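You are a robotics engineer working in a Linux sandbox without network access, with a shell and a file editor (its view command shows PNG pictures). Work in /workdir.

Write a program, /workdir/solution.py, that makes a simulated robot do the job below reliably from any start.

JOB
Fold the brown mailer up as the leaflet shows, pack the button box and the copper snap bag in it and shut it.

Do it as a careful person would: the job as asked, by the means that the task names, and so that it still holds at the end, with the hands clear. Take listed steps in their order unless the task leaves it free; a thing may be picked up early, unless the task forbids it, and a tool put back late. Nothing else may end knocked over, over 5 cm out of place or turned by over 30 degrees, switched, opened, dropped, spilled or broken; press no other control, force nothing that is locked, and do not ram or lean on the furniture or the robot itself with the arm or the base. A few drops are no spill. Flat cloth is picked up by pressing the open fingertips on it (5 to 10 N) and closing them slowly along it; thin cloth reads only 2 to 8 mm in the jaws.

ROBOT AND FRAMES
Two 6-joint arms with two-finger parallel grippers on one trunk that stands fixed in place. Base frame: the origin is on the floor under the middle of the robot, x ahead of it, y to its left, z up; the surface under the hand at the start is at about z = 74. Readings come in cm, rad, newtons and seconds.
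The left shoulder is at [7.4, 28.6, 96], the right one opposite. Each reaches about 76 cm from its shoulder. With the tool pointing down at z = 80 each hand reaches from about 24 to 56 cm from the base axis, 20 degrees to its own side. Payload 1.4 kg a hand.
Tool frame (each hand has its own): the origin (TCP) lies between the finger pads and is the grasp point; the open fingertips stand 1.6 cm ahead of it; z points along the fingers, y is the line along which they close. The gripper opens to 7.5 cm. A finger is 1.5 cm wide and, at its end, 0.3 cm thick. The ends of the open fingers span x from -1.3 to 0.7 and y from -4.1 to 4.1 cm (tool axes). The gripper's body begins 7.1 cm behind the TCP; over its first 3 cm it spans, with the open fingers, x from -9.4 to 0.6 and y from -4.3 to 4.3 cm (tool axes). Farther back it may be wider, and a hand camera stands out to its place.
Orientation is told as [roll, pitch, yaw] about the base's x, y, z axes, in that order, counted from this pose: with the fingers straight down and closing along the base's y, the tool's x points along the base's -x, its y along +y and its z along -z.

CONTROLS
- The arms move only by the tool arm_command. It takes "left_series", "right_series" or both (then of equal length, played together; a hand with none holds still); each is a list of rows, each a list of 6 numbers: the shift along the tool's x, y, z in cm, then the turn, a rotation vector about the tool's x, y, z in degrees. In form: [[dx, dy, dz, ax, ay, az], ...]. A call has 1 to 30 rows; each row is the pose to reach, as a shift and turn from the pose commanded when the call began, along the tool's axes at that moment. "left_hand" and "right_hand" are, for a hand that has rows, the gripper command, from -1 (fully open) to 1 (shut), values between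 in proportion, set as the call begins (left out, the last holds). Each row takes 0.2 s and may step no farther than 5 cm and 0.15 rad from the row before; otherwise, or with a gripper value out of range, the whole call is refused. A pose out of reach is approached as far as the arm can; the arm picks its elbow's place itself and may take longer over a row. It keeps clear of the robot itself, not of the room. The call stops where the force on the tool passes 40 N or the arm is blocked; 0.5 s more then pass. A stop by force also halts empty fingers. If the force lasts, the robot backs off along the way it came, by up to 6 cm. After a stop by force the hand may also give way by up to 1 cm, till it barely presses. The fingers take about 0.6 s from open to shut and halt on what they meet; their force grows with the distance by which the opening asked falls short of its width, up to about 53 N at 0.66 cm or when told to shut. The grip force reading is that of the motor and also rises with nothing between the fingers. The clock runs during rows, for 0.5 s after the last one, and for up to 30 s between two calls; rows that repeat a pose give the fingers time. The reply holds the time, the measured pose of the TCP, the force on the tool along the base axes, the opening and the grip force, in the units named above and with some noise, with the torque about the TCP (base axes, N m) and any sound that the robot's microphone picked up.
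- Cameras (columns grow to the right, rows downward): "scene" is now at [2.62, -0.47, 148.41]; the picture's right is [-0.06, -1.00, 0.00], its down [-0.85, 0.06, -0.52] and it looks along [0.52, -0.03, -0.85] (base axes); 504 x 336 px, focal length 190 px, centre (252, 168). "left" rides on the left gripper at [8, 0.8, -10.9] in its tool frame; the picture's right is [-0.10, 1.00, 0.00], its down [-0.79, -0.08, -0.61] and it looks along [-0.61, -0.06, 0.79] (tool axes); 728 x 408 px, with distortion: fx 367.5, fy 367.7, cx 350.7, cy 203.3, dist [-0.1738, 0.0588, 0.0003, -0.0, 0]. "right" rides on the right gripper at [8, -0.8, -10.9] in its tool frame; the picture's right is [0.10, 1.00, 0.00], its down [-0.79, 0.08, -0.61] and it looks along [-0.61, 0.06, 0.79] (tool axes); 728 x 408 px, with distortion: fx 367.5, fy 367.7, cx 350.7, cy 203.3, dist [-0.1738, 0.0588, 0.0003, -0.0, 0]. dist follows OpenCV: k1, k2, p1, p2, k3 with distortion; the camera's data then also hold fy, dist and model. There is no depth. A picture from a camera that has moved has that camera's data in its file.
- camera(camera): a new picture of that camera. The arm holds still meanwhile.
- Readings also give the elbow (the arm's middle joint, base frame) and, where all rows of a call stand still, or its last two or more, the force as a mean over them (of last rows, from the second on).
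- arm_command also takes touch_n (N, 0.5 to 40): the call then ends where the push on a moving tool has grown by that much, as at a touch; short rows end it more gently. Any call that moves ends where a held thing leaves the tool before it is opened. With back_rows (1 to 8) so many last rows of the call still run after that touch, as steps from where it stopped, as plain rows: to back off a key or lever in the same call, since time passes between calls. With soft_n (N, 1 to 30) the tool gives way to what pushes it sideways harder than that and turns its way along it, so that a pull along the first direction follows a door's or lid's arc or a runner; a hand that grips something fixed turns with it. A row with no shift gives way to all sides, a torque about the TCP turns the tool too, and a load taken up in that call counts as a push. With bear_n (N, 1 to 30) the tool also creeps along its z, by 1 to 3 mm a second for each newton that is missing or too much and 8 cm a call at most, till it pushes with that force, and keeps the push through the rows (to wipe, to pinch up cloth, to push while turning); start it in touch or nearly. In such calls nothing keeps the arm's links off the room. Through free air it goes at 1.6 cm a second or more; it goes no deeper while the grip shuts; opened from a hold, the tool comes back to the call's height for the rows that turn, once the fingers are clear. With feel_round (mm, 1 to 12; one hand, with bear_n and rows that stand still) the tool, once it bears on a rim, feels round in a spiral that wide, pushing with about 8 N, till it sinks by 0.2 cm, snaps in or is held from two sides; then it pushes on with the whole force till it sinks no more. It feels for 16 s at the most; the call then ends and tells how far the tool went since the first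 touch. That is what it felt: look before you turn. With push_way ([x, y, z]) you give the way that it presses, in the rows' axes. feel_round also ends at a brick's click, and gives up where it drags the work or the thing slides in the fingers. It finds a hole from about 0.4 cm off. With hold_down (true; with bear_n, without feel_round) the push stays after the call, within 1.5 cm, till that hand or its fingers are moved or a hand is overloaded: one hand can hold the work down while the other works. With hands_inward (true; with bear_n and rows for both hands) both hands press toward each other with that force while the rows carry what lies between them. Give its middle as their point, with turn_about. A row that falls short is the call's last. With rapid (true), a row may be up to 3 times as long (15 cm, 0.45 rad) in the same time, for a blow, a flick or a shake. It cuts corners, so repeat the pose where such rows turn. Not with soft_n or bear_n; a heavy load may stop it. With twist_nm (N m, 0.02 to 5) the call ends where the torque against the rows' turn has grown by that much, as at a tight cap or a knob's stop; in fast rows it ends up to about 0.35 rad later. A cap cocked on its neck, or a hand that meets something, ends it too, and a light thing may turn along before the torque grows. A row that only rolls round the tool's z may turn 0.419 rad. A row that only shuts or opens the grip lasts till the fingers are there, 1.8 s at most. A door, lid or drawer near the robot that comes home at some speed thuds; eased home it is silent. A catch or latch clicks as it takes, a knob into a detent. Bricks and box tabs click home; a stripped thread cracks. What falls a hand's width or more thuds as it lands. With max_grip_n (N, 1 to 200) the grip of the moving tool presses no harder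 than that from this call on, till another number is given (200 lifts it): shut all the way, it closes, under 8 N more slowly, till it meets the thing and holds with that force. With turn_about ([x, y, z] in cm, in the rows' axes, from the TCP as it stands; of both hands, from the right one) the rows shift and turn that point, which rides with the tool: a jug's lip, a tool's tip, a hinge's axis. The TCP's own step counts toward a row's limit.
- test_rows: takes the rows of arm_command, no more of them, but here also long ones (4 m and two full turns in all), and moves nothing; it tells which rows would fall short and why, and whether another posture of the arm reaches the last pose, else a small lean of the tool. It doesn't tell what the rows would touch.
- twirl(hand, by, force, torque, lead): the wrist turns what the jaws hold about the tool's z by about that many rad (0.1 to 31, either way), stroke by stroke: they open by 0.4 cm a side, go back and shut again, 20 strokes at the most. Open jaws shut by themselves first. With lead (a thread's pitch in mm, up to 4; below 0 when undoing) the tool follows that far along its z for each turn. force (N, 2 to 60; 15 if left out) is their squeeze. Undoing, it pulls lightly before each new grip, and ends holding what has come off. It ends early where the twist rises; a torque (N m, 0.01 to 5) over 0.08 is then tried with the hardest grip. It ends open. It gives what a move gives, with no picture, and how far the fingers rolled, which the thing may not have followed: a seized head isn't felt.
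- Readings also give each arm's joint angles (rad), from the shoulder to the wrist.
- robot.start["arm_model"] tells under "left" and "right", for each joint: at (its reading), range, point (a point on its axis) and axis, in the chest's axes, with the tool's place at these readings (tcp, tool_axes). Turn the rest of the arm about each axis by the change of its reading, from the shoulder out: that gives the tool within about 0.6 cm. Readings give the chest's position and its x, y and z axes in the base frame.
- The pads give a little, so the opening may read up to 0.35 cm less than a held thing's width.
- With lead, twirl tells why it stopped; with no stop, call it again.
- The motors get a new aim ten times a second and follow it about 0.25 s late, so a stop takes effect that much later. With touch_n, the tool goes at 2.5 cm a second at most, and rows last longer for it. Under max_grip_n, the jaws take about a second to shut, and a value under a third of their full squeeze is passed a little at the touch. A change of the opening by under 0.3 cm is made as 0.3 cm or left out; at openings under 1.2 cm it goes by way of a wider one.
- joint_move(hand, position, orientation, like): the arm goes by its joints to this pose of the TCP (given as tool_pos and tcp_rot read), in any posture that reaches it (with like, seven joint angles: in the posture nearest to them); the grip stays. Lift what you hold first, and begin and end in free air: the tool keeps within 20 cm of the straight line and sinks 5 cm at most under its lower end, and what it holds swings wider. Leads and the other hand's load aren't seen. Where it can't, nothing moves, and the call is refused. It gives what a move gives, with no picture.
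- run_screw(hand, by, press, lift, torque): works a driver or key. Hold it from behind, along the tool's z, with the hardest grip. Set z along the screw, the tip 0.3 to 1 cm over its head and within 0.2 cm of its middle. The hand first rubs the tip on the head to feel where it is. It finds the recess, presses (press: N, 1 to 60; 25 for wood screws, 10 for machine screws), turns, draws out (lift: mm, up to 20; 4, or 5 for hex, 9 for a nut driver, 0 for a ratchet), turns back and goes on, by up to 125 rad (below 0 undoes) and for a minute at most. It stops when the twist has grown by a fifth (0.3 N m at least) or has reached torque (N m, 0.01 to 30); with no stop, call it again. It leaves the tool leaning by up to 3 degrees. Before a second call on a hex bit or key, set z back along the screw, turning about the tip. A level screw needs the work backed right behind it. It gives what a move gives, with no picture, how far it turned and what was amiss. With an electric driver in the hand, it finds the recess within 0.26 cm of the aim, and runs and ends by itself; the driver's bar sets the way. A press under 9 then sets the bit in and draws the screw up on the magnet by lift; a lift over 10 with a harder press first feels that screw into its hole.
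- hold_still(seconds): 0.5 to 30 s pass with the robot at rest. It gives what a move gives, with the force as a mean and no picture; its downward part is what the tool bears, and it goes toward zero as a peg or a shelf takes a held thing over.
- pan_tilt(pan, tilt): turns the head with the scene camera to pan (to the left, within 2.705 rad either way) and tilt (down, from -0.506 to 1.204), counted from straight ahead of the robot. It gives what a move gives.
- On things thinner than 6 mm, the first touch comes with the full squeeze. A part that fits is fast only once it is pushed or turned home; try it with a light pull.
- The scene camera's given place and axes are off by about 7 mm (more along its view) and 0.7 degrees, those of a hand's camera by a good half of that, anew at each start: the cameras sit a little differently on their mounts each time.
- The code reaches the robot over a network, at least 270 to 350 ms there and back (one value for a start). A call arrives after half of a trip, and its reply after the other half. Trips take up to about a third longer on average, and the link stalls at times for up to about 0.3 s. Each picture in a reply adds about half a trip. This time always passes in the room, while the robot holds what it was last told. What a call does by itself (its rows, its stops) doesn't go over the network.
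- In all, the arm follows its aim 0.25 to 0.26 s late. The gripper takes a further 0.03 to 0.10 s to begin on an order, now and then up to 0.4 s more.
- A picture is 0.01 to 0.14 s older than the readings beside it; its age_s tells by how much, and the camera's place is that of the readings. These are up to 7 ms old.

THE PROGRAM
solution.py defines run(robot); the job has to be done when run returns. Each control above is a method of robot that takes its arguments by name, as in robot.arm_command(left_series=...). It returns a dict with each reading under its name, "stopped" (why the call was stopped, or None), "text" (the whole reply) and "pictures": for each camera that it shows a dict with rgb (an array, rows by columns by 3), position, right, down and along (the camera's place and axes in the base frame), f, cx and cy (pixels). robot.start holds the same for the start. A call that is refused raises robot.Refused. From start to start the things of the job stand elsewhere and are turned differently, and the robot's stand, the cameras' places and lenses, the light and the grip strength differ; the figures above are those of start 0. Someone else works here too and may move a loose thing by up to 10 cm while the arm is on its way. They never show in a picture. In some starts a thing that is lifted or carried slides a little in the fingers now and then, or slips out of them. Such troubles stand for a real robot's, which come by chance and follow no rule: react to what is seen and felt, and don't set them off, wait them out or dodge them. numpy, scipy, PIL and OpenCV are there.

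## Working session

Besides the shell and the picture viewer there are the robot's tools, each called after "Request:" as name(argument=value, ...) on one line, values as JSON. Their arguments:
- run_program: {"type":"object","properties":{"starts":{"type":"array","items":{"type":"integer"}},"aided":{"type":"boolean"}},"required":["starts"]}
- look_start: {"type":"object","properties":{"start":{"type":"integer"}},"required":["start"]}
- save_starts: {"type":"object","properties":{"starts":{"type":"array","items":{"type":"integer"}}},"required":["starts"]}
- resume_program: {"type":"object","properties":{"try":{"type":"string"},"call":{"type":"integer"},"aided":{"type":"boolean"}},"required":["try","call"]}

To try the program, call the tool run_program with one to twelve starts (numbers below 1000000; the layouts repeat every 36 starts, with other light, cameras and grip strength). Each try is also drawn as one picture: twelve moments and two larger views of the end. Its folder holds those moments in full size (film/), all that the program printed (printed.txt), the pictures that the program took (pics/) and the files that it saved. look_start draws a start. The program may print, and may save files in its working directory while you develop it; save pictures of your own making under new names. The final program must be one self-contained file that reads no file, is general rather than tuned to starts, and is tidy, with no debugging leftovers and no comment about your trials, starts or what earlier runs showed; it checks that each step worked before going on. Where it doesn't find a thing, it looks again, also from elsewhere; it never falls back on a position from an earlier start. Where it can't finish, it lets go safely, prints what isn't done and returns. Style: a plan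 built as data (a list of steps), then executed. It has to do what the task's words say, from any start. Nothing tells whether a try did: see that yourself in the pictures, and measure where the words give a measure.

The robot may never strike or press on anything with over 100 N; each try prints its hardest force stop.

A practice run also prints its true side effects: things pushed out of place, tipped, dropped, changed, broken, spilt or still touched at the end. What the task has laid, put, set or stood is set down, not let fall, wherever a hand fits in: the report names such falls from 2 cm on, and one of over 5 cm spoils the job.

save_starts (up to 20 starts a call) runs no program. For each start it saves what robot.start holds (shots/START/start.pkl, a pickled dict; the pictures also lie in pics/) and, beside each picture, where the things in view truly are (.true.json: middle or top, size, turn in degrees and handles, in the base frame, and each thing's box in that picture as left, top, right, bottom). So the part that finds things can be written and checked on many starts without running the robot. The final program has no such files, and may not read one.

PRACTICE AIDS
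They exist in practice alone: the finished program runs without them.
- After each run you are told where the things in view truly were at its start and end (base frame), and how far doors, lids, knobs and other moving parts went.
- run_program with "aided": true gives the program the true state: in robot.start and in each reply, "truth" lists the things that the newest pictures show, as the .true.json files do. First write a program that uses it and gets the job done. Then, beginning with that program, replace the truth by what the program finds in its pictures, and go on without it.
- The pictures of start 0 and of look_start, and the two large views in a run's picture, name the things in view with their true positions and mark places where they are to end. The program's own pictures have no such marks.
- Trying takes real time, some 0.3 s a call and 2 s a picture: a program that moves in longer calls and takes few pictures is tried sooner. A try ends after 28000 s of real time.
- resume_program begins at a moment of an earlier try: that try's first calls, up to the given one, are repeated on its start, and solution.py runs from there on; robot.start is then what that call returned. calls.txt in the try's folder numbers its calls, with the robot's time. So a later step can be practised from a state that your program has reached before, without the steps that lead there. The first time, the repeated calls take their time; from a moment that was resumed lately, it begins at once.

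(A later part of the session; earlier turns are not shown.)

View /workdir/v/a.png

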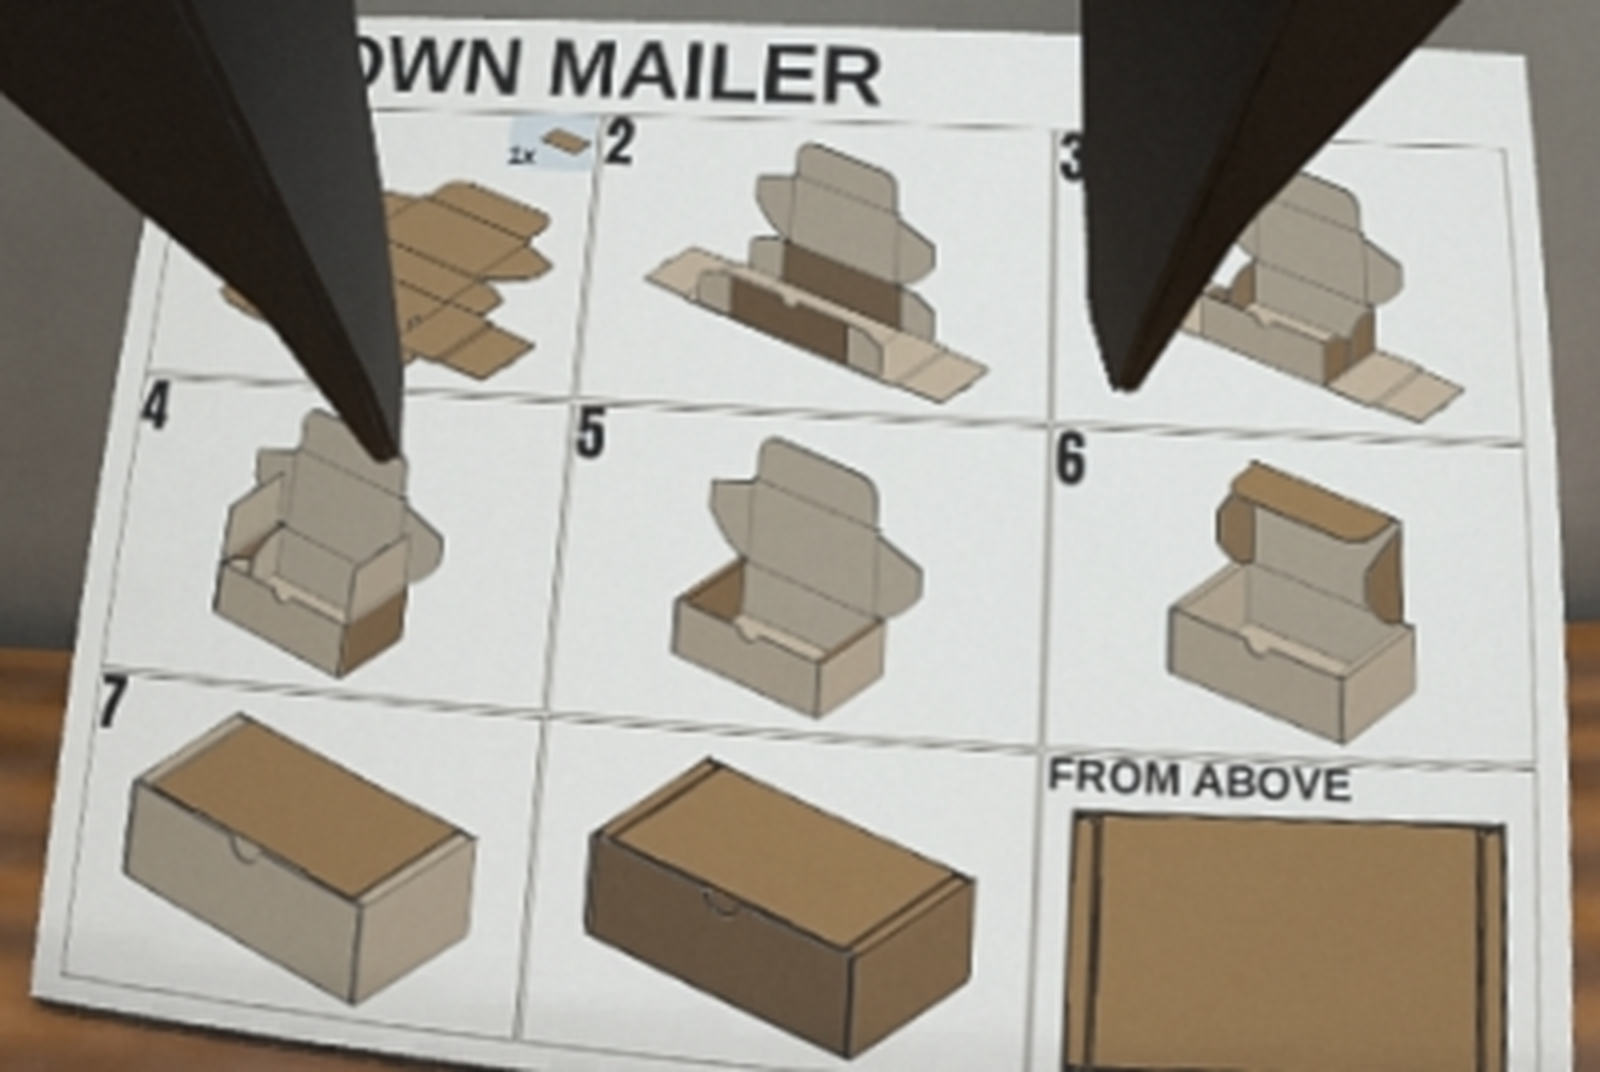

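View /workdir/v/b.png

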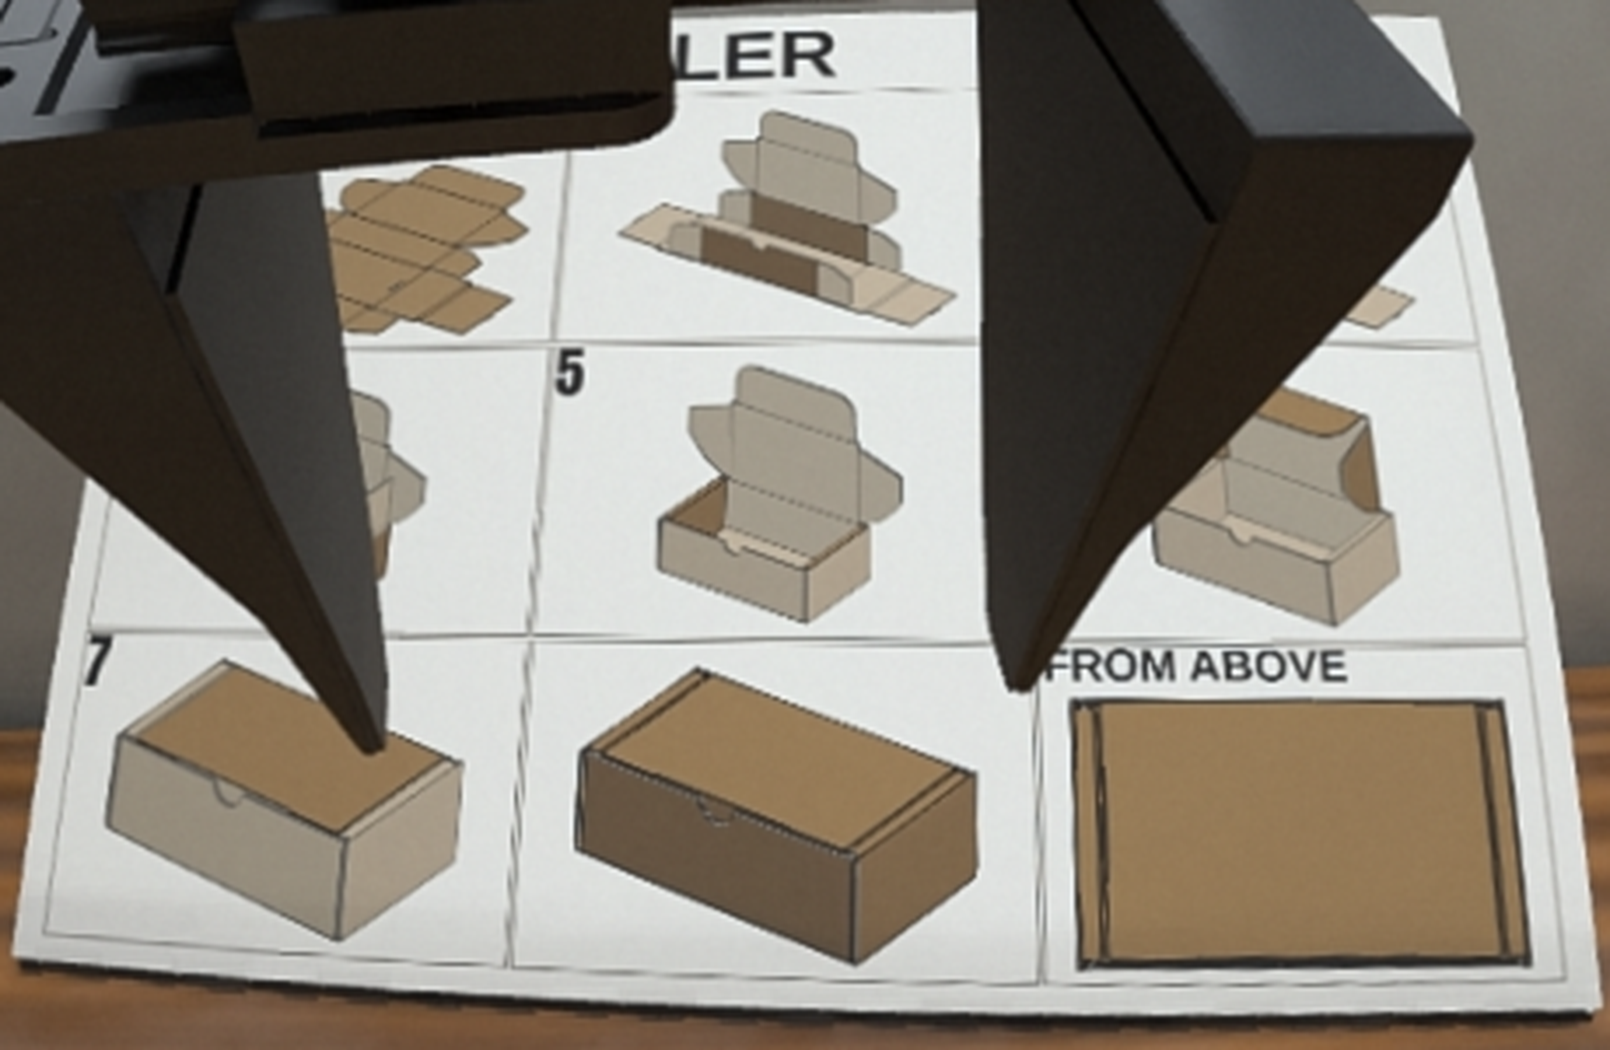

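```bash
cd /workdir; python3 -c "
import numpy,scipy,cv2,PIL
print(numpy.__version__,scipy.__version__,cv2.__version__,PIL.__version__)
for m in ['matplotlib','numba']:
    try: __import__(m); print(m,'yes')
    except Exception as e: print(m,'no')
"; which gcc cc; cat > kin.py <<'E'
import numpy as np,pickle
from scipy.spatial.transform import Rotation as Rot
for s in (0,1,5,21):
  d=pickle.load(open(f'shots/{s}/start.pkl','rb'))
  for h in ('left','right'):
    m=d['arm_model'][h]; P=np.array(m['point']);A=np.array(m['axis']);q=np.array(m['at']); tcp=np.array(m['tcp']); R=np.array(m['tool_axes']).T
    q0=np.array([0,0,0,np.pi/2,np.pi/2,np.pi/2,0])
    for i in range(7):
        if i==2: continue
        Q=Rot.from_rotvec(A[i]*(q0[i]-q[i])).as_matrix()
        for j in range(i+1,7):
            P[j]=P[i]+Q@(P[j]-P[i]); A[j]=Q@A[j]
        tcp=P[i]+Q@(tcp-P[i]); R=Q@R
    print(s,h,P.round(2).tolist(),tcp.round(2));
    if s==0: print(A.round(3).tolist(),R.round(3).tolist(),m['range'])
    Rt=Rot.from_euler('xyz',d[h+'_tcp_rot']).as_matrix()@np.diag([-1.,1,-1]); p=d['pictures'][h]
    print('   cam',(Rt.T@(p['position']-d[h+'_tool_pos'])).round(2),(Rt.T@p['right']).round(3),(Rt.T@p['down']).round(3),(Rt.T@p['along']).round(3),p['f'],p['fy'],p['cx'],p['cy'],p['dist'])
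E
python3 kin.py
```

```text
2.3.5 1.16.1 4.12.0 12.3.0
matplotlib no
numba no
0 left [[6.0, 30.0, -4.09], [8.0, 29.99, -0.0], [8.0, 29.99, -0.0], [8.0, 30.0, 26.4], [32.5, 30.0, 32.4], [36.45, 30.0, 25.0], [32.5, 30.0, 21.47]] [28.1  30.    8.37]
[[0.0, 0.0, -1.0], [0.0, 1.0, 0.0], [0.0, 0.0, 0.0], [0.0, 1.0, 0.0], [0.0, 1.0, 0.0], [1.0, -0.0, -0.0], [-0.0, -0.0, 1.0]] [[-1.0, 0.0, 0.0], [0.0, 1.0, 0.0], [-0.0, 0.0, -1.0]] [[-2.58309, 3.01942], [-1.53589, 2.05949], [0.0, 0.0], [0.03491, 3.05433], [-1.53589, 1.53589], [0.03491, 3.10669], [-2.05949, 2.05949]]
   cam [  7.94   0.62 -11.09] [-0.096  0.995 -0.   ] [-0.788 -0.076 -0.611] [-0.609 -0.059  0.791] 367.5 367.7 350.7 203.3 [-0.1738  0.0588  0.0003 -0.      0.    ]
0 right [[6.0, -30.0, -4.09], [8.0, -29.99, 0.0], [8.0, -29.99, 0.0], [8.0, -29.99, 26.39], [32.5, -30.0, 32.4], [36.46, -30.0, 25.0], [32.51, -30.0, 21.47]] [ 28.1  -29.99   8.37]
[[0.0, 0.0, 1.0], [-0.0, 1.0, 0.0], [0.0, 0.0, 0.0], [-0.0, 1.0, 0.0], [-0.0, 1.0, 0.0], [-1.0, -0.0, -0.0], [0.0, 0.0, -1.0]] [[-1.0, -0.0, 0.0], [-0.0, 1.0, 0.0], [-0.0, 0.0, -1.0]] [[-2.58309, 3.01942], [-1.53589, 2.05949], [0.0, 0.0], [0.03491, 3.05433], [-1.53589, 1.53589], [0.03491, 3.10669], [-2.05949, 2.05949]]
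   cam [  7.94  -0.76 -10.97] [ 0.098  0.995 -0.   ] [-0.788  0.077 -0.611] [-0.608  0.06   0.792] 367.5 367.7 350.7 203.3 [-0.1738  0.0588  0.0003 -0.      0.    ]
1 left [[6.0, 30.0, -4.09], [8.0, 29.99, 0.0], [8.0, 29.99, 0.0], [8.0, 30.0, 26.4], [32.5, 30.0, 32.4], [36.45, 30.0, 25.0], [32.5, 30.0, 21.47]] [28.09 30.    8.37]
   cam [  8.19   0.68 -11.07] [-0.098  0.995  0.   ] [-0.787 -0.077 -0.613] [-0.61 -0.06  0.79] 367.5 367.7 350.7 203.3 [-0.1738  0.0588  0.0003 -0.      0.    ]
1 right [[6.0, -30.0, -4.09], [8.0, -30.0, 0.0], [8.0, -30.0, 0.0], [8.0, -30.0, 26.4], [32.5, -29.99, 32.4], [36.45, -30.0, 25.0], [32.5, -30.0, 21.47]] [ 28.1  -30.     8.37]
   cam [  7.98  -0.85 -10.94] [0.098 0.995 0.002] [-0.786  0.078 -0.613] [-0.61   0.058  0.79 ] 367.5 367.7 350.7 203.3 [-0.1738  0.0588  0.0003 -0.      0.    ]
5 left [[6.0, 30.0, -4.09], [8.0, 30.0, 0.0], [8.0, 30.0, 0.0], [8.0, 30.0, 26.4], [32.5, 29.99, 32.4], [36.45, 30.01, 25.0], [32.49, 30.0, 21.47]] [28.1  30.    8.37]
   cam [  8.15   0.7  -11.07] [-0.096  0.995 -0.001] [-0.788 -0.077 -0.611] [-0.609 -0.058  0.791] 367.5 367.7 350.7 203.3 [-0.1738  0.0588  0.0003 -0.      0.    ]
5 right [[6.0, -30.0, -4.09], [8.0, -30.0, 0.0], [8.0, -30.0, 0.0], [8.01, -30.0, 26.4], [32.5, -30.0, 32.4], [36.44, -30.0, 25.0], [32.5, -30.0, 21.47]] [ 28.09 -30.     8.37]
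   cam [  7.98  -0.82 -10.96] [ 0.098  0.995 -0.002] [-0.787  0.076 -0.613] [-0.61   0.062  0.79 ] 367.5 367.7 350.7 203.3 [-0.1738  0.0588  0.0003 -0.      0.    ]
21 left [[6.0, 30.0, -4.09], [8.0, 30.0, 0.0], [8.0, 30.0, 0.0], [8.0, 30.0, 26.4], [32.5, 30.0, 32.4], [36.45, 30.0, 25.0], [32.5, 30.0, 21.47]] [28.1  30.    8.37]
   cam [  7.82   0.68 -11.11] [-0.097  0.995 -0.002] [-0.787 -0.078 -0.612] [-0.609 -0.058  0.791] 367.5 367.7 350.7 203.3 [-0.1738  0.0588  0.0003 -0.      0.    ]
21 right [[6.0, -30.0, -4.09], [8.0, -30.0, 0.0], [8.0, -30.0, 0.0], [8.0, -30.0, 26.4], [32.51, -30.0, 32.4], [36.46, -30.0, 25.0], [32.5, -30.0, 21.47]] [ 28.1  -30.     8.37]
   cam [  7.97  -0.72 -10.96] [ 0.097  0.995 -0.002] [-0.787  0.076 -0.612] [-0.609  0.06   0.791] 367.5 367.7 350.7 203.3 [-0.1738  0.0588  0.0003 -0.      0.    ]which: no gcc in (/usr/local/sbin:/usr/local/bin:/usr/sbin:/usr/bin:/sbin:/bin)
which: no cc in (/usr/local/sbin:/usr/local/bin:/usr/sbin:/usr/bin:/sbin:/bin)
```

```bash
mkdir -p /workdir/dev; cd /workdir/dev; cat > lib.py <<'E'
import os, pickle, time
import numpy as np, cv2
from scipy.spatial.transform import Rotation as Rot, Slerp
np.set_printoptions(precision=2, suppress=True, linewidth=200)
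R0=np.diag([-1.,1,-1])
HANDS=('left','right')
def rpy(r,p,y): return Rot.from_euler('xyz',[r,p,y],degrees=True).as_matrix()@R0
def torpy(R): return Rot.from_matrix(R@R0).as_euler('xyz',degrees=True)
def rotv(ax,deg):
    ax=np.array(ax,float); return Rot.from_rotvec(ax/np.linalg.norm(ax)*np.radians(deg)).as_matrix()
def unit(v): v=np.array(v,float); return v/np.linalg.norm(v)
def tf(p,R=np.eye(3)):
    T=np.eye(4); T[:3,:3]=R; T[:3,3]=p; return T
def inv(T): return tf(-T[:3,:3].T@T[:3,3],T[:3,:3].T)
def ap(T,P): return np.asarray(P,float)@T[:3,:3].T+T[:3,3]
def frame(z,x):
    z=unit(z); x=np.array(x,float); x=unit(x-z*(x@z)); return np.column_stack([x,np.cross(z,x),z])
LIM=np.array([[-2.583,2.583],[-1.536,2.059],[.25,3.054],[-1.536,1.536],[-1.536,1.536],[-2.059,2.059]])
def ik(h,T):
    """joints (yaw,shoulder,elbow,pitch,side,roll), margin in degrees, points"""
    R=T[:3,:3]; base=np.array([6,30. if h=='left' else -30.,96])
    w=T[:3,3]-4.4*R[:,0]-16.63*R[:,2]; d=w-base
    q1=np.arctan2(d[1],d[0]); e=np.array([np.cos(q1),np.sin(q1),0]); s=np.array([-e[1],e[0],0]); z=R[:,2]
    q5=np.arcsin(np.clip(z@s,-1,1)); n=unit(z-s*(z@s)); a=np.arctan2(n@e,n[2])%(2*np.pi)
    j4=w-7.4*n; r=(j4-base)@e-2; hh=j4[2]-96; L=np.hypot(r,hh)
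    c=(L*L-26.4**2-25.224**2)/(2*26.4*25.224)
    b=np.arccos(np.clip(c,-1,1)); q2=np.arctan2(r,hh)-np.arctan2(25.224*np.sin(b),26.4+25.224*np.cos(b))
    q3=b+.2402; q4=a-q2-q3
    x0=np.cross(s,n)
    q6=np.arctan2(np.cross(x0,R[:,0])@z,x0@R[:,0])
    q=np.array([q1,q2,q3,q4,q5,q6])
    m=np.degrees(np.minimum(q-LIM[:,0],LIM[:,1]-q)); 
    if c>1: m[2]=-(L-51.6)*5-1
    sh=base+2*e; el=sh+26.4*(np.sin(q2)*e+np.cos(q2)*np.array([0,0,1.]))
    return q,m,np.array([sh,el,j4,w])
class Bot:
    def __init__(s,robot):
        s.r=robot; s.last=robot.start; s.n=0; s.f=open('log.txt','a'); s.rec=[]
        s.cmd={h:s.meas(h) for h in HANDS}; s.truth={}; s.note(robot.start)
    def log(s,*a): print(*a,file=s.f,flush=True)
    def note(s,r):
        s.last=r
        for t in r.get('truth') or []:
            if isinstance(t,dict) and 'name' in t: s.truth[t['name']]=t
    def call(s,name,**kw):
        r=getattr(s.r,name)(**kw); s.n+=1; s.note(r); return r
    def meas(s,h): return tf(s.last[h+'_tool_pos'],Rot.from_euler('xyz',s.last[h+'_tcp_rot']).as_matrix()@R0)
    def force(s,h): return np.array(s.last[h+'_wrist_force'])
    def pic(s,c,tag=''):
        r=s.call('camera',camera=c); p=r['pictures'][c]
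        d={k:v for k,v in r.items() if k not in('pictures',)}; d['pic']=p; d['cam']=c; d['cmd']=dict(s.cmd)
        pickle.dump(d,open(f'p{s.n:03d}_{c}{tag}.pkl','wb'))
        return p
    def path(s,T0,Ts,step,rstep):
        out=[]
        for T in Ts:
            d=T[:3,3]-T0[:3,3]; rv=Rot.from_matrix(T0[:3,:3].T@T[:3,:3]).as_rotvec()
            n=max(1,int(np.ceil(max(np.linalg.norm(d)/step,np.linalg.norm(rv)/rstep)-1e-6)))
            out+=[tf(T0[:3,3]+d*k/n,T0[:3,:3]@Rot.from_rotvec(rv*k/n).as_matrix()) for k in range(1,n+1)]
            T0=T
        return out
    def move(s,left=None,right=None,gl=None,gr=None,step=3.,rstep=.12,tag='',**kw):
        P={h:s.path(s.cmd[h],[v] if np.ndim(v)==2 else v,step,rstep) for h,v in (('left',left),('right',right)) if v is not None}
        G={'left':gl,'right':gr}
        for h in HANDS:
            if G[h] is not None and h not in P: P[h]=[s.cmd[h]]
        n=max(map(len,P.values()))
        for h in P: P[h]+=[P[h][-1]]*(n-len(P[h]))
        for i in range(0,n,30):
            a=dict(kw)
            for h in P:
                Ti=inv(s.cmd[h]); rows=[]
                for T in P[h][i:i+30]:
                    D=Ti@T; rows.append([float(v) for v in (*D[:3,3],*Rot.from_matrix(D[:3,:3]).as_rotvec(degrees=True))])
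                a[h+'_series']=rows
                if G[h] is not None: a[h+'_hand']=G[h]
            r=s.call('arm_command',**a); bad=r['stopped'] is not None
            extra=[f'{k}: {v}' for k,v in r.items() if k not in s.r.start and k not in('truth',) and 'allow a turn' not in k]
            bad|=any('reach' in e for e in extra)
            for h in P:
                s.cmd[h]=P[h][min(i+29,n-1)]; M=s.meas(h)
                s.log(f"#{s.n} t{r['t']} {tag} {h[0]} pos{M[:3,3]} err{M[:3,3]-s.cmd[h][:3,3]} rerr{Rot.from_matrix(M[:3,:3]@s.cmd[h][:3,:3].T).as_rotvec(degrees=True)} F{s.force(h)} gap{r[h+'_finger_gap']}",r['stopped'] or '',*extra)
                if bad or 'bear_n' in kw or 'soft_n' in kw: s.cmd[h]=M
            if bad: return False
        return True
    def go(s,h,T,g=None,**kw): return s.move(**{h:T,'g'+h[0]:g},**kw)
    def jm(s,h,T):
        r=s.call('joint_move',hand=h,position=[float(v) for v in T[:3,3]],orientation=[float(v) for v in np.radians(torpy(T[:3,:3]))]); s.cmd[h]=T
        M=s.meas(h); s.log(f"#{s.n} jm {h} err{M[:3,3]-T[:3,3]} rerr{Rot.from_matrix(M[:3,:3]@T[:3,:3].T).as_rotvec(degrees=True)}",r['stopped'])
    def angles(s):
        return ' '.join(f"{''.join(w[0] for w in k.split()[2:])}={t['now']:.0f}" for k,t in sorted(s.truth.items()) if 'now' in t and 'mailer' in k)
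E
cat > mk.sh <<'E'
#!/bin/sh
cd /workdir/dev; cat "$@" > ../solution.py
E
chmod +x mk.sh
cat > e1.py <<'E'
def run(robot):
    b=Bot(robot); b.log(os.getcwd(), os.path.exists('/workdir/dev/lib.py'))
    b.log(type(robot.start['truth']), str(robot.start['truth'])[:600])
    for h in HANDS: b.log(ik(h,b.meas(h))[0],robot.start[h+'_joint angles'])
    b.move(left=tf([36,25,90],rpy(0,0,0)),right=tf([36,-15,90],rpy(0,0,0)))
    b.jm('right',tf([36,-5,90],rpy(0,0,0)))
    for g in (-1,-.3,.4,1):
        b.go('right',[b.cmd['right']]*4,g); b.pic('right')
    b.go('left',tf([36,17,90],rpy(-35,0,-90))); b.pic('left')
    b.log(ik('left',b.meas('left'))[0],b.last['left_joint angles'])
    b.go('right',tf([36,-5,90],rpy(0,0,60)),0); b.pic('left')
    b.go('right',tf([36,-5,90],rpy(0,0,90)),1); b.pic('left')
    b.go('left',tf([36,17,90],rpy(0,-45,-90))); b.pic('left')
    b.go('right',tf([36,-5,90],rpy(0,0,0)),1); b.pic('left')
    b.go('right',tf([36,-5,90],rpy(0,0,-60)),1); b.pic('left')
    b.log(b.angles())
E
./mk.sh lib.py e1.py
```

```text
(no output)
```

Request:
run_program(starts=[21], aided=true)

```text
start 21: the program crashed; ended at 17 s after 12 calls; force stops 0; side effects: none; picture: runs/004_start21/film.png
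truly, at the start (base frame, cm): brown mailer middle [36.0, 1.3, 74.1], turned -105.0 degrees; button box middle [47.9, -27.6, 74.9], turned 140.0 degrees; brown mailer inside top [36.4, 1.2, 74.3], turned -105.0 degrees; copper snap bag middle [57.6, 23.5, 74.9], turned 25.0 degrees; brown mailer right inner wall middle [31.2, -16.7, 74.1], turned to -0.0 degrees (shut 90.0, open 0.0); brown mailer right wall top middle [32.1, -13.5, 74.1], turned to -0.0 degrees (shut 90.0, open 0.0); brown mailer right outer wall middle [32.9, -10.2, 74.1], turned to -0.0 degrees (shut 90.0, open 0.0); brown mailer right back ear middle [41.0, -11.2, 74.1], turned to 0.0 degrees (shut 90.0, open 0.0); brown mailer right front ear middle [25.4, -7.0, 74.1], turned to -0.0 degrees (shut 90.0, open 0.0); brown mailer right lid wing middle [49.1, -12.5, 74.1], turned to 0.0 degrees (shut 90.0, open 0.0); brown mailer back wall middle [43.9, -0.8, 74.1], turned to -0.0 degrees (shut 90.0, open 0.0); brown mailer front wall middle [28.1, 3.4, 74.1], turned to 0.0 degrees (shut 90.0, open 0.0); brown mailer lid middle [51.7, -2.9, 74.1], turned to -0.0 degrees (shut 90.0, open 0.0); brown mailer tuck flap middle [59.1, -4.8, 74.1], turned to -0.0 degrees (shut 90.0, open 0.0); brown mailer left back ear middle [46.5, 9.6, 74.1], turned to 0.0 degrees (shut 90.0, open 0.0); brown mailer left outer wall middle [39.0, 12.8, 74.1], turned to -0.0 degrees (shut 90.0, open 0.0)
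truly, at the end (base frame, cm): brown mailer middle [36.0, 1.3, 74.1], turned -105.0 degrees; button box middle [47.9, -27.6, 74.9], turned 140.0 degrees; brown mailer inside top [36.4, 1.2, 74.3], turned -105.0 degrees; copper snap bag middle [57.6, 23.5, 74.9], turned 25.0 degrees; brown mailer left inner wall middle [40.8, 19.3, 74.1], turned to -0.0 degrees (shut 90.0, open 0.0); brown mailer left wall top middle [39.9, 16.1, 74.1], turned to -0.0 degrees (shut 90.0, open 0.0); brown mailer right outer wall middle [32.9, -10.2, 74.1], turned to -0.0 degrees (shut 90.0, open 0.0); brown mailer left outer wall middle [39.0, 12.8, 74.1], turned to -0.0 degrees (shut 90.0, open 0.0); brown mailer left front ear middle [31.0, 13.8, 74.1], turned to -0.0 degrees (shut 90.0, open 0.0); brown mailer right back ear middle [41.0, -11.2, 74.1], turned to 0.0 degrees (shut 90.0, open 0.0); brown mailer right wall top middle [32.1, -13.5, 74.1], turned to -0.0 degrees (shut 90.0, open 0.0); brown mailer back wall middle [43.9, -0.8, 74.1], turned to -0.0 degrees (shut 90.0, open 0.0); brown mailer right front ear middle [25.4, -7.0, 74.1], turned to -0.0 degrees (shut 90.0, open 0.0); brown mailer front wall middle [28.1, 3.4, 74.1], turned to 0.0 degrees (shut 90.0, open 0.0); brown mailer right inner wall middle [31.2, -16.7, 74.1], turned to -0.0 degrees (shut 90.0, open 0.0); brown mailer left back ear middle [46.5, 9.6, 74.1], turned to 0.0 degrees (shut 90.0, open 0.0)
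truly, parts that move: brown mailer right inner wall turns from 90 (shut) to 0 (open) degrees: -0 at the start, -0 to -0 on the way, -0 at the end; brown mailer right wall top turns from 90 (shut) to 0 (open) degrees: -0 at the start, -0 to -0 on the way, -0 at the end; brown mailer right outer wall turns from 90 (shut) to 0 (open) degrees: -0 at the start, -0 to -0 on the way, -0 at the end; brown mailer right back ear turns from 90 (shut) to 0 (open) degrees: 0 at the start, 0 to 0 on the way, 0 at the end; brown mailer right front ear turns from 90 (shut) to 0 (open) degrees: -0 at the start, -0 to -0 on the way, -0 at the end; brown mailer right lid wing turns from 90 (shut) to 0 (open) degrees: 0 at the start, 0 to 0 on the way, 0 at the end; brown mailer back wall turns from 90 (shut) to 0 (open) degrees: -0 at the start, -0 to -0 on the way, -0 at the end; brown mailer front wall turns from 90 (shut) to 0 (open) degrees: 0 at the start, 0 to 0 on the way, 0 at the end
Traceback (most recent call last):
  File "solution.py", line 101, in run
    b.log(ik('left',b.meas('left'))[0],b.last['left_joint angles'])
                    ~~~~~~^^^^^^^^
  File "solution.py", line 47, in meas
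    def meas(s,h): return tf(s.last[h+'_tool_pos'],Rot.from_euler('xyz',s.last[h+'_tcp_rot']).as_matrix()@R0)
                             ~~~~~~^^^^^^^^^^^^^^^
KeyError: 'left_tool_pos'
```

```bash
cd /workdir; ls runs/004_start21; cat runs/004_start21/log.txt | cut -c1-330; python3 -c "
import pickle,glob
d=pickle.load(open(sorted(glob.glob('runs/004_start21/p0*.pkl'))[-1],'rb')); print(d.keys()); print(d['text']); print([t['name'] for t in d['truth']])"
```

```text
calls.txt
film
film.png
log.txt
p004_right.pkl
p006_right.pkl
p008_right.pkl
p010_right.pkl
p012_left.pkl
pics
printed.txt
solution.py
/workdir/runs/004_start21 True
<class 'list'> [{'name': 'brown mailer', 'centre': [36.0, 1.3, 74.1], 'size': [17.6, 10.3, 0.3], 'yaw': -105.0, 'tilt': 0, 'foot_top_z': [74.0, 74.3]}, {'name': 'button box', 'centre': [47.9, -27.6, 74.9], 'size': [7.5, 4.5, 1.8], 'yaw': 140.0, 'tilt': 0, 'foot_top_z': [74.0, 75.8]}, {'name': 'brown mailer inside', 'top': [36.4,
[0.57 0.09 1.72 1.32 0.01 0.57] [-0.574, 0.091, 0.0, 1.719, 1.323, 1.581, -0.569]
[0.33 0.3  1.59 1.25 0.01 0.33] [0.332, 0.304, 0.0, 1.585, 1.25, 1.562, 0.33]
#1 t2.5  l pos[35.51 25.24 90.07] err[-0.49  0.24  0.07] rerr[ 0.    0.4  -0.34] F[-4.4  1.6 -0.7] gap7.49 
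#1 t2.5  r pos[ 36.14 -15.03  90.46] err[ 0.14 -0.03  0.46] rerr[ 0.52 -0.52  0.12] F[ 0.  -1.8  0.1] gap7.49 
#2 jm right err[-0.07 -0.17  0.33] rerr[ 0.52 -0.17  0.17] None
#3 t5.5  r pos[35.92 -4.98 90.26] err[-0.08  0.02  0.26] rerr[ 0.52 -0.11  0.29] F[-3.9 -3.1 -0.5] gap7.49  left_mean force: [-3.5, 1.27, -0.53] right_mean force: [-3.72, -3.07, -0.97]
#5 t7.9  r pos[35.96 -4.96 90.26] err[-0.04  0.04  0.26] rerr[ 0.63 -0.17  0.12] F[-2.6 -1.7  0.4] gap4.9  left_mean force: [-3.28, 0.98, -0.56] right_mean force: [-2.19, -1.83, -0.11]
#7 t10.3  r pos[35.97 -4.96 90.26] err[-0.03  0.04  0.26] rerr[ 0.63 -0.17  0.12] F[-1.8 -1.1  0. ] gap2.3  left_mean force: [-3.15, 0.9, -0.35] right_mean force: [-1.82, -1.33, -0.18]
#9 t12.9  r pos[35.97 -4.95 90.26] err[-0.03  0.05  0.26] rerr[ 0.63 -0.17  0.12] F[-1.   0.2  0.6] gap0.0  left_mean force: [-2.84, 0.87, -0.21] right_mean force: [-0.42, -0.22, 0.32]
#11 t16.5  l pos[35.98 19.5  89.98] err[-0.02  2.5  -0.02] rerr[ 8.14 -8.42 25.27] F[-4.5  1.9 -1.3] gap7.49  left hand out of reach, approached as far as the arm can: row 11 (row 11: joint 4 at its end (1 is at the shoulder); short by 0.6 cm and 0.122 rad)
dict_keys(['stopped', 'text', 'taken', 'truth', 'pic', 'cam', 'cmd'])
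taken
['brown mailer', 'button box', 'brown mailer inside', 'copper snap bag', 'brown mailer left inner wall', 'brown mailer left wall top', 'brown mailer right outer wall', 'brown mailer left outer wall', 'brown mailer left front ear', 'brown mailer right back ear', 'brown mailer right wall top', 'brown mailer back wall', 'brown mailer right front ear', 'brown mailer front wall', 'brown mailer right inner wall', 'brown mailer left back ear']
```

```bash
cd /workdir/dev; python3 - <<'E'
import re
s=open('lib.py').read()
s=s.replace("        s.last=r\n        for t","        if 'left_tool_pos' in r: s.last=r\n        for t")
s=s.replace("d['cmd']=dict(s.cmd)","d['cmd']=dict(s.cmd); d['read']={k:v for k,v in s.last.items() if k not in ('pictures','truth')}")
s=s.replace("and 'allow a turn' not in k]","and 'allow a turn' not in k and 'mean' not in k and not k.startswith(('left_','right_'))]")
s=s.replace("s.r=robot; s.last=robot.start;","s.r=robot; s.last=robot.start; s.keys=set(robot.start);").replace("k not in s.r.start and","k not in ('stopped','text','t','pictures','chest position','chest axes','head pan, tilt') and")
open('lib.py','w').write(s)
E
cat > e1.py <<'E'
def run(robot):
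    b=Bot(robot)
    b.move(left=tf([36,25,90],rpy(0,0,0)),right=tf([36,-15,90],rpy(0,0,0)))
    b.go('right',tf([36,-5,88],rpy(0,0,0)))
    b.go('left',tf([36,10,92],rpy(0,-35,-90)),-1); b.pic('left')
    b.go('right',tf([36,-5,88],rpy(0,0,60)),0); b.pic('left')
    b.go('right',tf([36,-5,88],rpy(0,0,90)),1); b.pic('left')
    b.go('right',tf([36,-5,88],rpy(0,0,0)),1); b.pic('left')
    b.go('right',tf([36,-5,88],rpy(0,0,-60)),1); b.pic('left')
    b.go('right',tf([36,-5,88],rpy(0,0,0)),1)
    for y in (4,2,0,-2,-3,-4): b.go('left',tf([36,y,92],rpy(0,-35,-90)),1,step=1)
    b.log(b.angles())
E
./mk.sh lib.py e1.py
```

```text
(no output)
```

Request:
run_program(starts=[21])

```text
start 21: the program ran to its end; ended at 31 s after 19 calls; force stops 0; side effects: none; picture: runs/005_start21/film.png
truly, at the start (base frame, cm): brown mailer middle [36.0, 1.3, 74.1], turned -105.0 degrees; button box middle [47.9, -27.6, 74.9], turned 140.0 degrees; brown mailer inside top [36.4, 1.2, 74.3], turned -105.0 degrees; copper snap bag middle [57.6, 23.5, 74.9], turned 25.0 degrees; brown mailer right inner wall middle [31.2, -16.7, 74.1], turned to -0.0 degrees (shut 90.0, open 0.0); brown mailer right wall top middle [32.1, -13.5, 74.1], turned to -0.0 degrees (shut 90.0, open 0.0); brown mailer right outer wall middle [32.9, -10.2, 74.1], turned to -0.0 degrees (shut 90.0, open 0.0); brown mailer right back ear middle [41.0, -11.2, 74.1], turned to 0.0 degrees (shut 90.0, open 0.0); brown mailer right front ear middle [25.4, -7.0, 74.1], turned to -0.0 degrees (shut 90.0, open 0.0); brown mailer right lid wing middle [49.1, -12.5, 74.1], turned to 0.0 degrees (shut 90.0, open 0.0); brown mailer back wall middle [43.9, -0.8, 74.1], turned to -0.0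 degrees (shut 90.0, open 0.0); brown mailer front wall middle [28.1, 3.4, 74.1], turned to 0.0 degrees (shut 90.0, open 0.0); brown mailer lid middle [51.7, -2.9, 74.1], turned to -0.0 degrees (shut 90.0, open 0.0); brown mailer tuck flap middle [59.1, -4.8, 74.1], turned to -0.0 degrees (shut 90.0, open 0.0); brown mailer left back ear middle [46.5, 9.6, 74.1], turned to 0.0 degrees (shut 90.0, open 0.0); brown mailer left outer wall middle [39.0, 12.8, 74.1], turned to -0.0 degrees (shut 90.0, open 0.0)
truly, at the end (base frame, cm): brown mailer middle [36.0, 1.3, 74.1], turned -105.0 degrees; button box middle [47.9, -27.6, 74.9], turned 140.0 degrees; brown mailer inside top [36.4, 1.2, 74.3], turned -105.0 degrees; copper snap bag middle [57.6, 23.5, 74.9], turned 25.0 degrees; brown mailer right outer wall middle [32.9, -10.2, 74.1], turned to -0.0 degrees (shut 90.0, open 0.0); brown mailer right back ear middle [41.0, -11.2, 74.1], turned to 0.0 degrees (shut 90.0, open 0.0); brown mailer right wall top middle [32.1, -13.5, 74.1], turned to -0.0 degrees (shut 90.0, open 0.0); brown mailer back wall middle [43.9, -0.8, 74.1], turned to -0.0 degrees (shut 90.0, open 0.0); brown mailer right front ear middle [25.4, -7.0, 74.1], turned to -0.0 degrees (shut 90.0, open 0.0); brown mailer right inner wall middle [31.2, -16.7, 74.1], turned to -0.0 degrees (shut 90.0, open 0.0); brown mailer front wall middle [28.1, 3.4, 74.1], turned to 0.0 degrees (shut 90.0, open 0.0); brown mailer right lid wing middle [49.1, -12.5, 74.1], turned to 0.0 degrees (shut 90.0, open 0.0); brown mailer lid middle [51.7, -2.9, 74.1], turned to -0.0 degrees (shut 90.0, open 0.0); brown mailer left outer wall middle [39.0, 12.8, 74.1], turned to -0.0 degrees (shut 90.0, open 0.0); brown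 mailer left front ear middle [31.0, 13.8, 74.1], turned to -0.0 degrees (shut 90.0, open 0.0); brown mailer left back ear middle [46.5, 9.6, 74.1], turned to 0.0 degrees (shut 90.0, open 0.0)
truly, parts that move: brown mailer right inner wall turns from 90 (shut) to 0 (open) degrees: -0 at the start, -0 to -0 on the way, -0 at the end; brown mailer right wall top turns from 90 (shut) to 0 (open) degrees: -0 at the start, -0 to -0 on the way, -0 at the end; brown mailer right outer wall turns from 90 (shut) to 0 (open) degrees: -0 at the start, -0 to -0 on the way, -0 at the end; brown mailer right back ear turns from 90 (shut) to 0 (open) degrees: 0 at the start, 0 to 0 on the way, 0 at the end; brown mailer right front ear turns from 90 (shut) to 0 (open) degrees: -0 at the start, -0 to -0 on the way, -0 at the end; brown mailer right lid wing turns from 90 (shut) to 0 (open) degrees: 0 at the start, 0 to 0 on the way, 0 at the end; brown mailer back wall turns from 90 (shut) to 0 (open) degrees: -0 at the start, -0 to -0 on the way, -0 at the end; brown mailer front wall turns from 90 (shut) to 0 (open) degrees: 0 at the start, 0 to 0 on the way, 0 at the end
```

```bash
cd /workdir; cat > dev/mont.py <<'E'
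import sys,glob
from PIL import Image,ImageDraw
# mont.py out cols scale files...
out,cols,sc=sys.argv[1],int(sys.argv[2]),float(sys.argv[3]); fs=sys.argv[4:]
ims=[]
for f in fs:
    im=Image.open(f).convert('RGB')
    if 'left' in f.split('/')[-1] or 'right' in f.split('/')[-1]: im=im.rotate(180)
    k=sc*408/im.height
    im=im.resize((int(im.width*k),int(im.height*k)),Image.LANCZOS); ImageDraw.Draw(im).text((3,3),f.split('/')[-1][:-4],fill=(255,255,0)); ims.append(im)
w=max(i.width for i in ims); h=max(i.height for i in ims)
W=Image.new('RGB',(w*cols,h*((len(ims)+cols-1)//cols)))
for i,im in enumerate(ims): W.paste(im,((i%cols)*w,(i//cols)*h))
W.save(out)
E
cat runs/005_start21/log.txt | cut -c1-300; ls runs/005_start21/pics/*.png; python3 dev/mont.py v/a.png 2 1 $(ls runs/005_start21/pics/*_left.png | tail -5) runs/004_start21/pics/012_right.png
```

```text
#1 t2.5  l pos[35.51 25.24 90.07] err[-0.49  0.24  0.07] rerr[ 0.    0.4  -0.34] F[-4.4  1.6 -0.7] gap7.49 
#1 t2.5  r pos[ 36.14 -15.03  90.46] err[ 0.14 -0.03  0.46] rerr[ 0.52 -0.52  0.12] F[ 0.  -1.8  0.1] gap7.49 
#2 t4.2  r pos[35.91 -5.03 88.29] err[-0.09 -0.03  0.29] rerr[ 0.52 -0.11  0.17] F[-5.7 -5.3 -0.4] gap7.49 
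#3 t8.0  l pos[35.95 10.37 91.91] err[-0.05  0.37 -0.09] rerr[0.51 0.33 0.68] F[-3.7  1.7 -0.1] gap7.49 
#5 t11.2  r pos[36.14 -4.96 88.1 ] err[0.14 0.04 0.1 ] rerr[ 0.35  0.26 -0.7 ] F[-1.9 -2.3  0.7] gap3.81 
#7 t13.1  r pos[36.15 -4.89 87.99] err[ 0.15  0.11 -0.01] rerr[  0.03   0.11 -25.77] F[4.3 4.3 1. ] gap0.0  right hand out of reach, approached as far as the arm can: row 2 (row 2: the arm would meet the other arm; short by 0.0 cm and 0.122 rad)
#9 t16.5  r pos[35.78 -5.   87.65] err[-0.22  0.   -0.35] rerr[-0.41  0.51  1.43] F[5.2 5.  0.3] gap0.0 
#11 t19.8  r pos[35.82 -4.98 87.66] err[-0.18  0.02 -0.34] rerr[-0.42  0.48  1.21] F[ 1.3  0.9 -0.8] gap0.0 
#13 t23.0  r pos[35.94 -5.25 88.18] err[-0.06 -0.25  0.18] rerr[ 0.   -0.29 -0.  ] F[-2.6 -2.5 -0.1] gap0.0 
#14 t25.1  l pos[35.65  4.3  91.9 ] err[-0.35  0.3  -0.1 ] rerr[ 0.11  0.56 -0.18] F[-3.3  2.1 -0.5] gap0.0 
#15 t26.4  l pos[35.63  2.5  91.98] err[-0.37  0.5  -0.02] rerr[ 0.22  0.66 -0.24] F[-2.9  1.8 -0.5] gap0.0 
#16 t27.4  l pos[35.63  2.49 91.99] err[-0.37  2.49 -0.01] rerr[ 0.22  0.66 -0.24] F[-3.2  2.6 -1.2] gap0.0  left hand out of reach, approached as far as the arm can: row 1 (row 1: the arm would meet the other arm; short by 1.0 cm and 0.0 rad)
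#17 t28.6  l pos[35.64  2.49 92.  ] err[-0.36  4.49  0.  ] rerr[ 0.16  0.56 -0.29] F[-3.   3.1 -0.6] gap0.0  left hand out of reach, approached as far as the arm can: row 1 (row 1: the arm would meet the other arm; short by 0.9 cm and 0.0 rad)
#18 t29.6  l pos[35.64  2.48 92.  ] err[-0.36  5.48  0.  ] rerr[ 0.11  0.56 -0.29] F[-2.9  2.6 -1.3] gap0.0  left hand out of reach, approached as far as the arm can: row 1 (row 1: the arm would meet the other arm; short by 0.9 cm and 0.0 rad)
#19 t30.7  l pos[35.65  2.47 92.01] err[-0.35  6.47  0.01] rerr[ 0.11  0.56 -0.29] F[-3.3  2.4 -0.4] gap0.0  left hand out of reach, approached as far as the arm can: row 1 (row 1: the arm would meet the other arm; short by 0.9 cm and 0.0 rad)

runs/005_start21/pics/000_left.png
runs/005_start21/pics/000_right.png
runs/005_start21/pics/000_scene.png
runs/005_start21/pics/005_left.png
runs/005_start21/pics/007_left.png
runs/005_start21/pics/010_left.png
runs/005_start21/pics/012_left.png
runs/005_start21/pics/015_left.png
```

View /workdir/v/a.png

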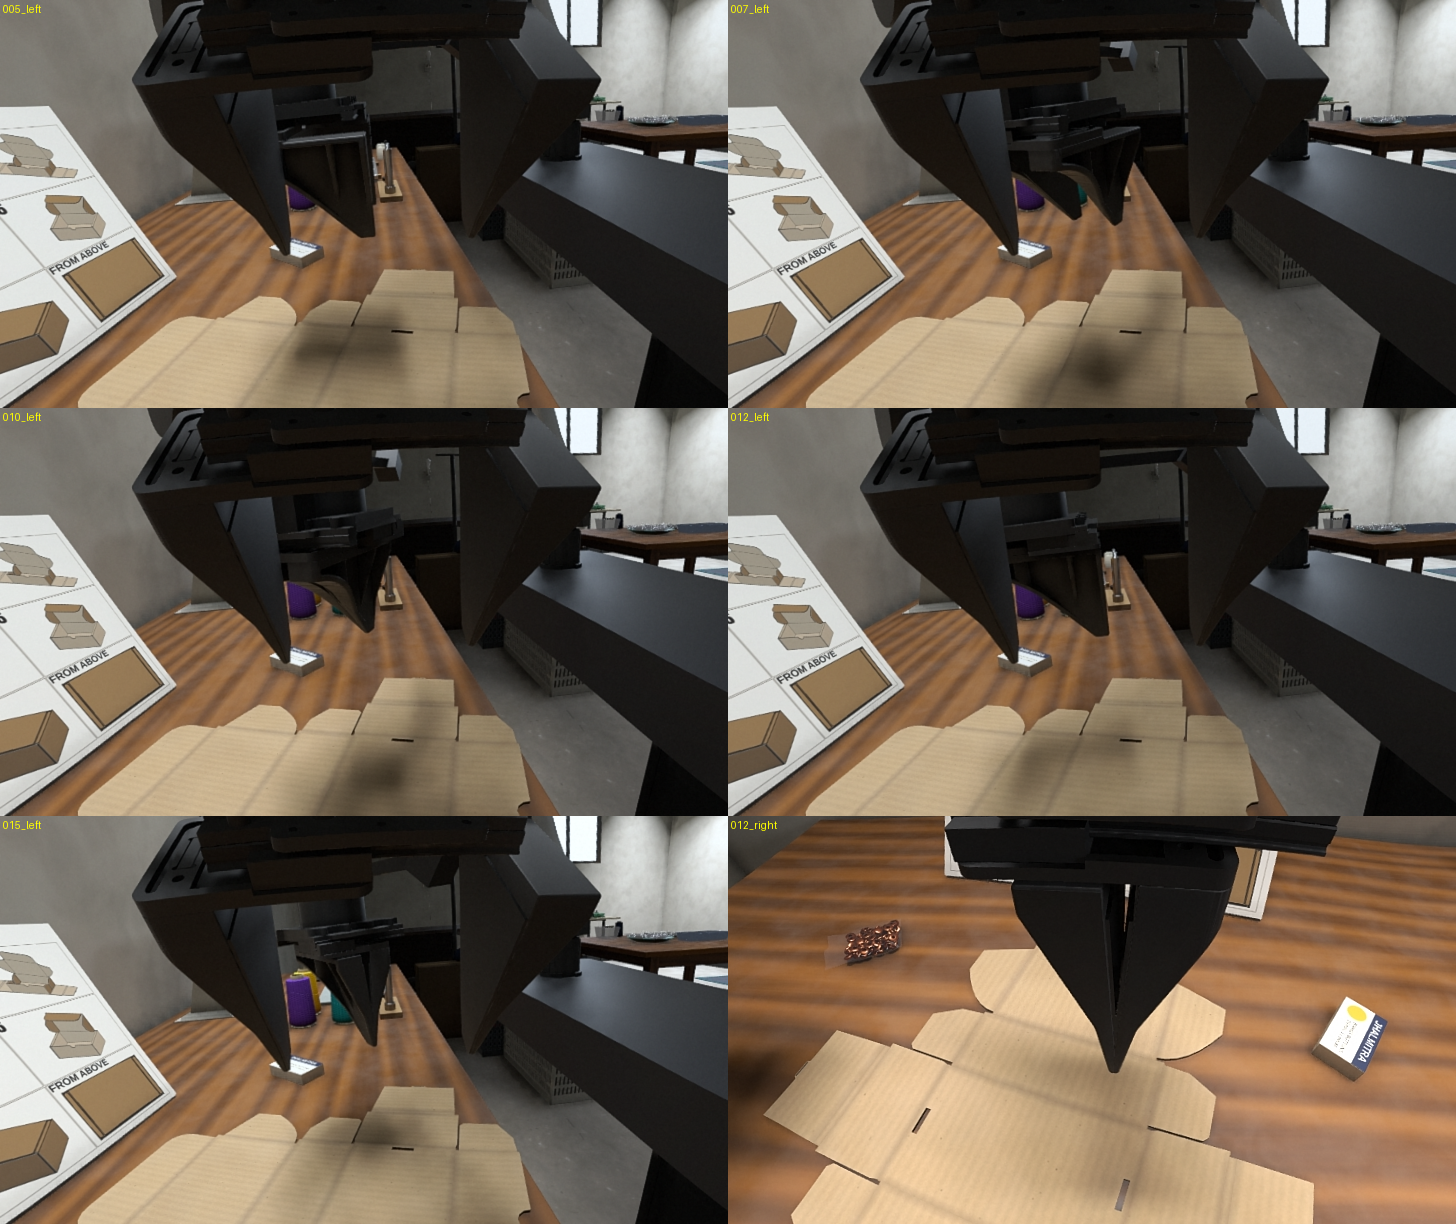

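```bash
cd /workdir; cat > dev/cam.py <<'E'
def camT(p): return tf(p['position'],np.column_stack([p['right'],p['down'],p['along']]))
def camK(p): return np.array([[p['f'],0,p['cx']],[0,p.get('fy',p['f']),p['cy']],[0,0,1.]]),np.array(p.get('dist',np.zeros(5)),float)
def proj(p,P,T=None):
    T=camT(p) if T is None else T
    Q=ap(inv(T),np.atleast_2d(P)); K,D=camK(p); x=Q[:,:2]/Q[:,2:]; r2=(x*x).sum(1,keepdims=True)
    x=x*(1+D[0]*r2+D[1]*r2*r2); return x*[K[0,0],K[1,1]]+K[:2,2]
def rays(p,uv):
    K,D=camK(p); x=cv2.undistortPointsIter(np.array(uv,float).reshape(-1,1,2),K,D,None,None,(3,30,1e-9)).reshape(-1,2); return np.c_[x,np.ones(len(x))]
def ortho(p,T,o,ex,ey,xr,yr,s):
    X,Y=np.meshgrid(np.arange(*xr,1/s),np.arange(*yr,1/s)); P=np.array(o)+X.reshape(-1,1)*ex+Y.reshape(-1,1)*ey
    uv=proj(p,P,T).astype(np.float32).reshape(*X.shape,2)
    return cv2.remap(p['rgb'],uv[...,0],uv[...,1],cv2.INTER_CUBIC)
E
cat > dev/t1.py <<'E'
exec(open('dev/lib.py').read()); exec(open('dev/cam.py').read())
from PIL import Image,ImageDraw
import glob
out=[]
def grid(im,xr,yr,s):
    im=Image.fromarray((255*(im/255.)**.5).astype(np.uint8)); d=ImageDraw.Draw(im)
    for x in range(xr[0],xr[1]):
        for y in range(yr[0],yr[1]): 
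            u,v=(x-xr[0])*s,(y-yr[0])*s; d.ellipse([u-1,v-1,u+1,v+1],fill=(255,0,0) if x and y else (0,255,0))
    return im
def T_of(d,h): r=d['read']; return tf(r[h+'_tool_pos'],Rot.from_euler('xyz',r[h+'_tcp_rot']).as_matrix()@R0)
fs=sorted(glob.glob('runs/005_start21/p0*.pkl'))
d=pickle.load(open(fs[3],'rb')); p=d['pic']; T=inv(T_of(d,'right'))@camT(p)
out.append(grid(ortho(p,T,[0,0,0],np.array([1,0,0]),np.array([0,0,1]),(-11,11),(-15,4),32),(-11,11),(-15,4),32))
d=pickle.load(open('runs/004_start21/p010_right.pkl','rb')); p=d['pic']; T=inv(tf([35.97,-4.95,90.26],rotv([.63,-.17,.12],.66)@R0))@camT(p)
out.append(grid(ortho(p,T,[0.4,0,0],np.array([0,1,0]),np.array([0,0,1]),(-6,6),(-9,4),45),(-6,6),(-9,4),45))
W=Image.new('RGB',(1250,610)); W.paste(out[0],(0,0)); W.paste(out[1],(706,0)); W.save('v/a.png')
E
python3 dev/t1.py
```

```text
(no output)
```

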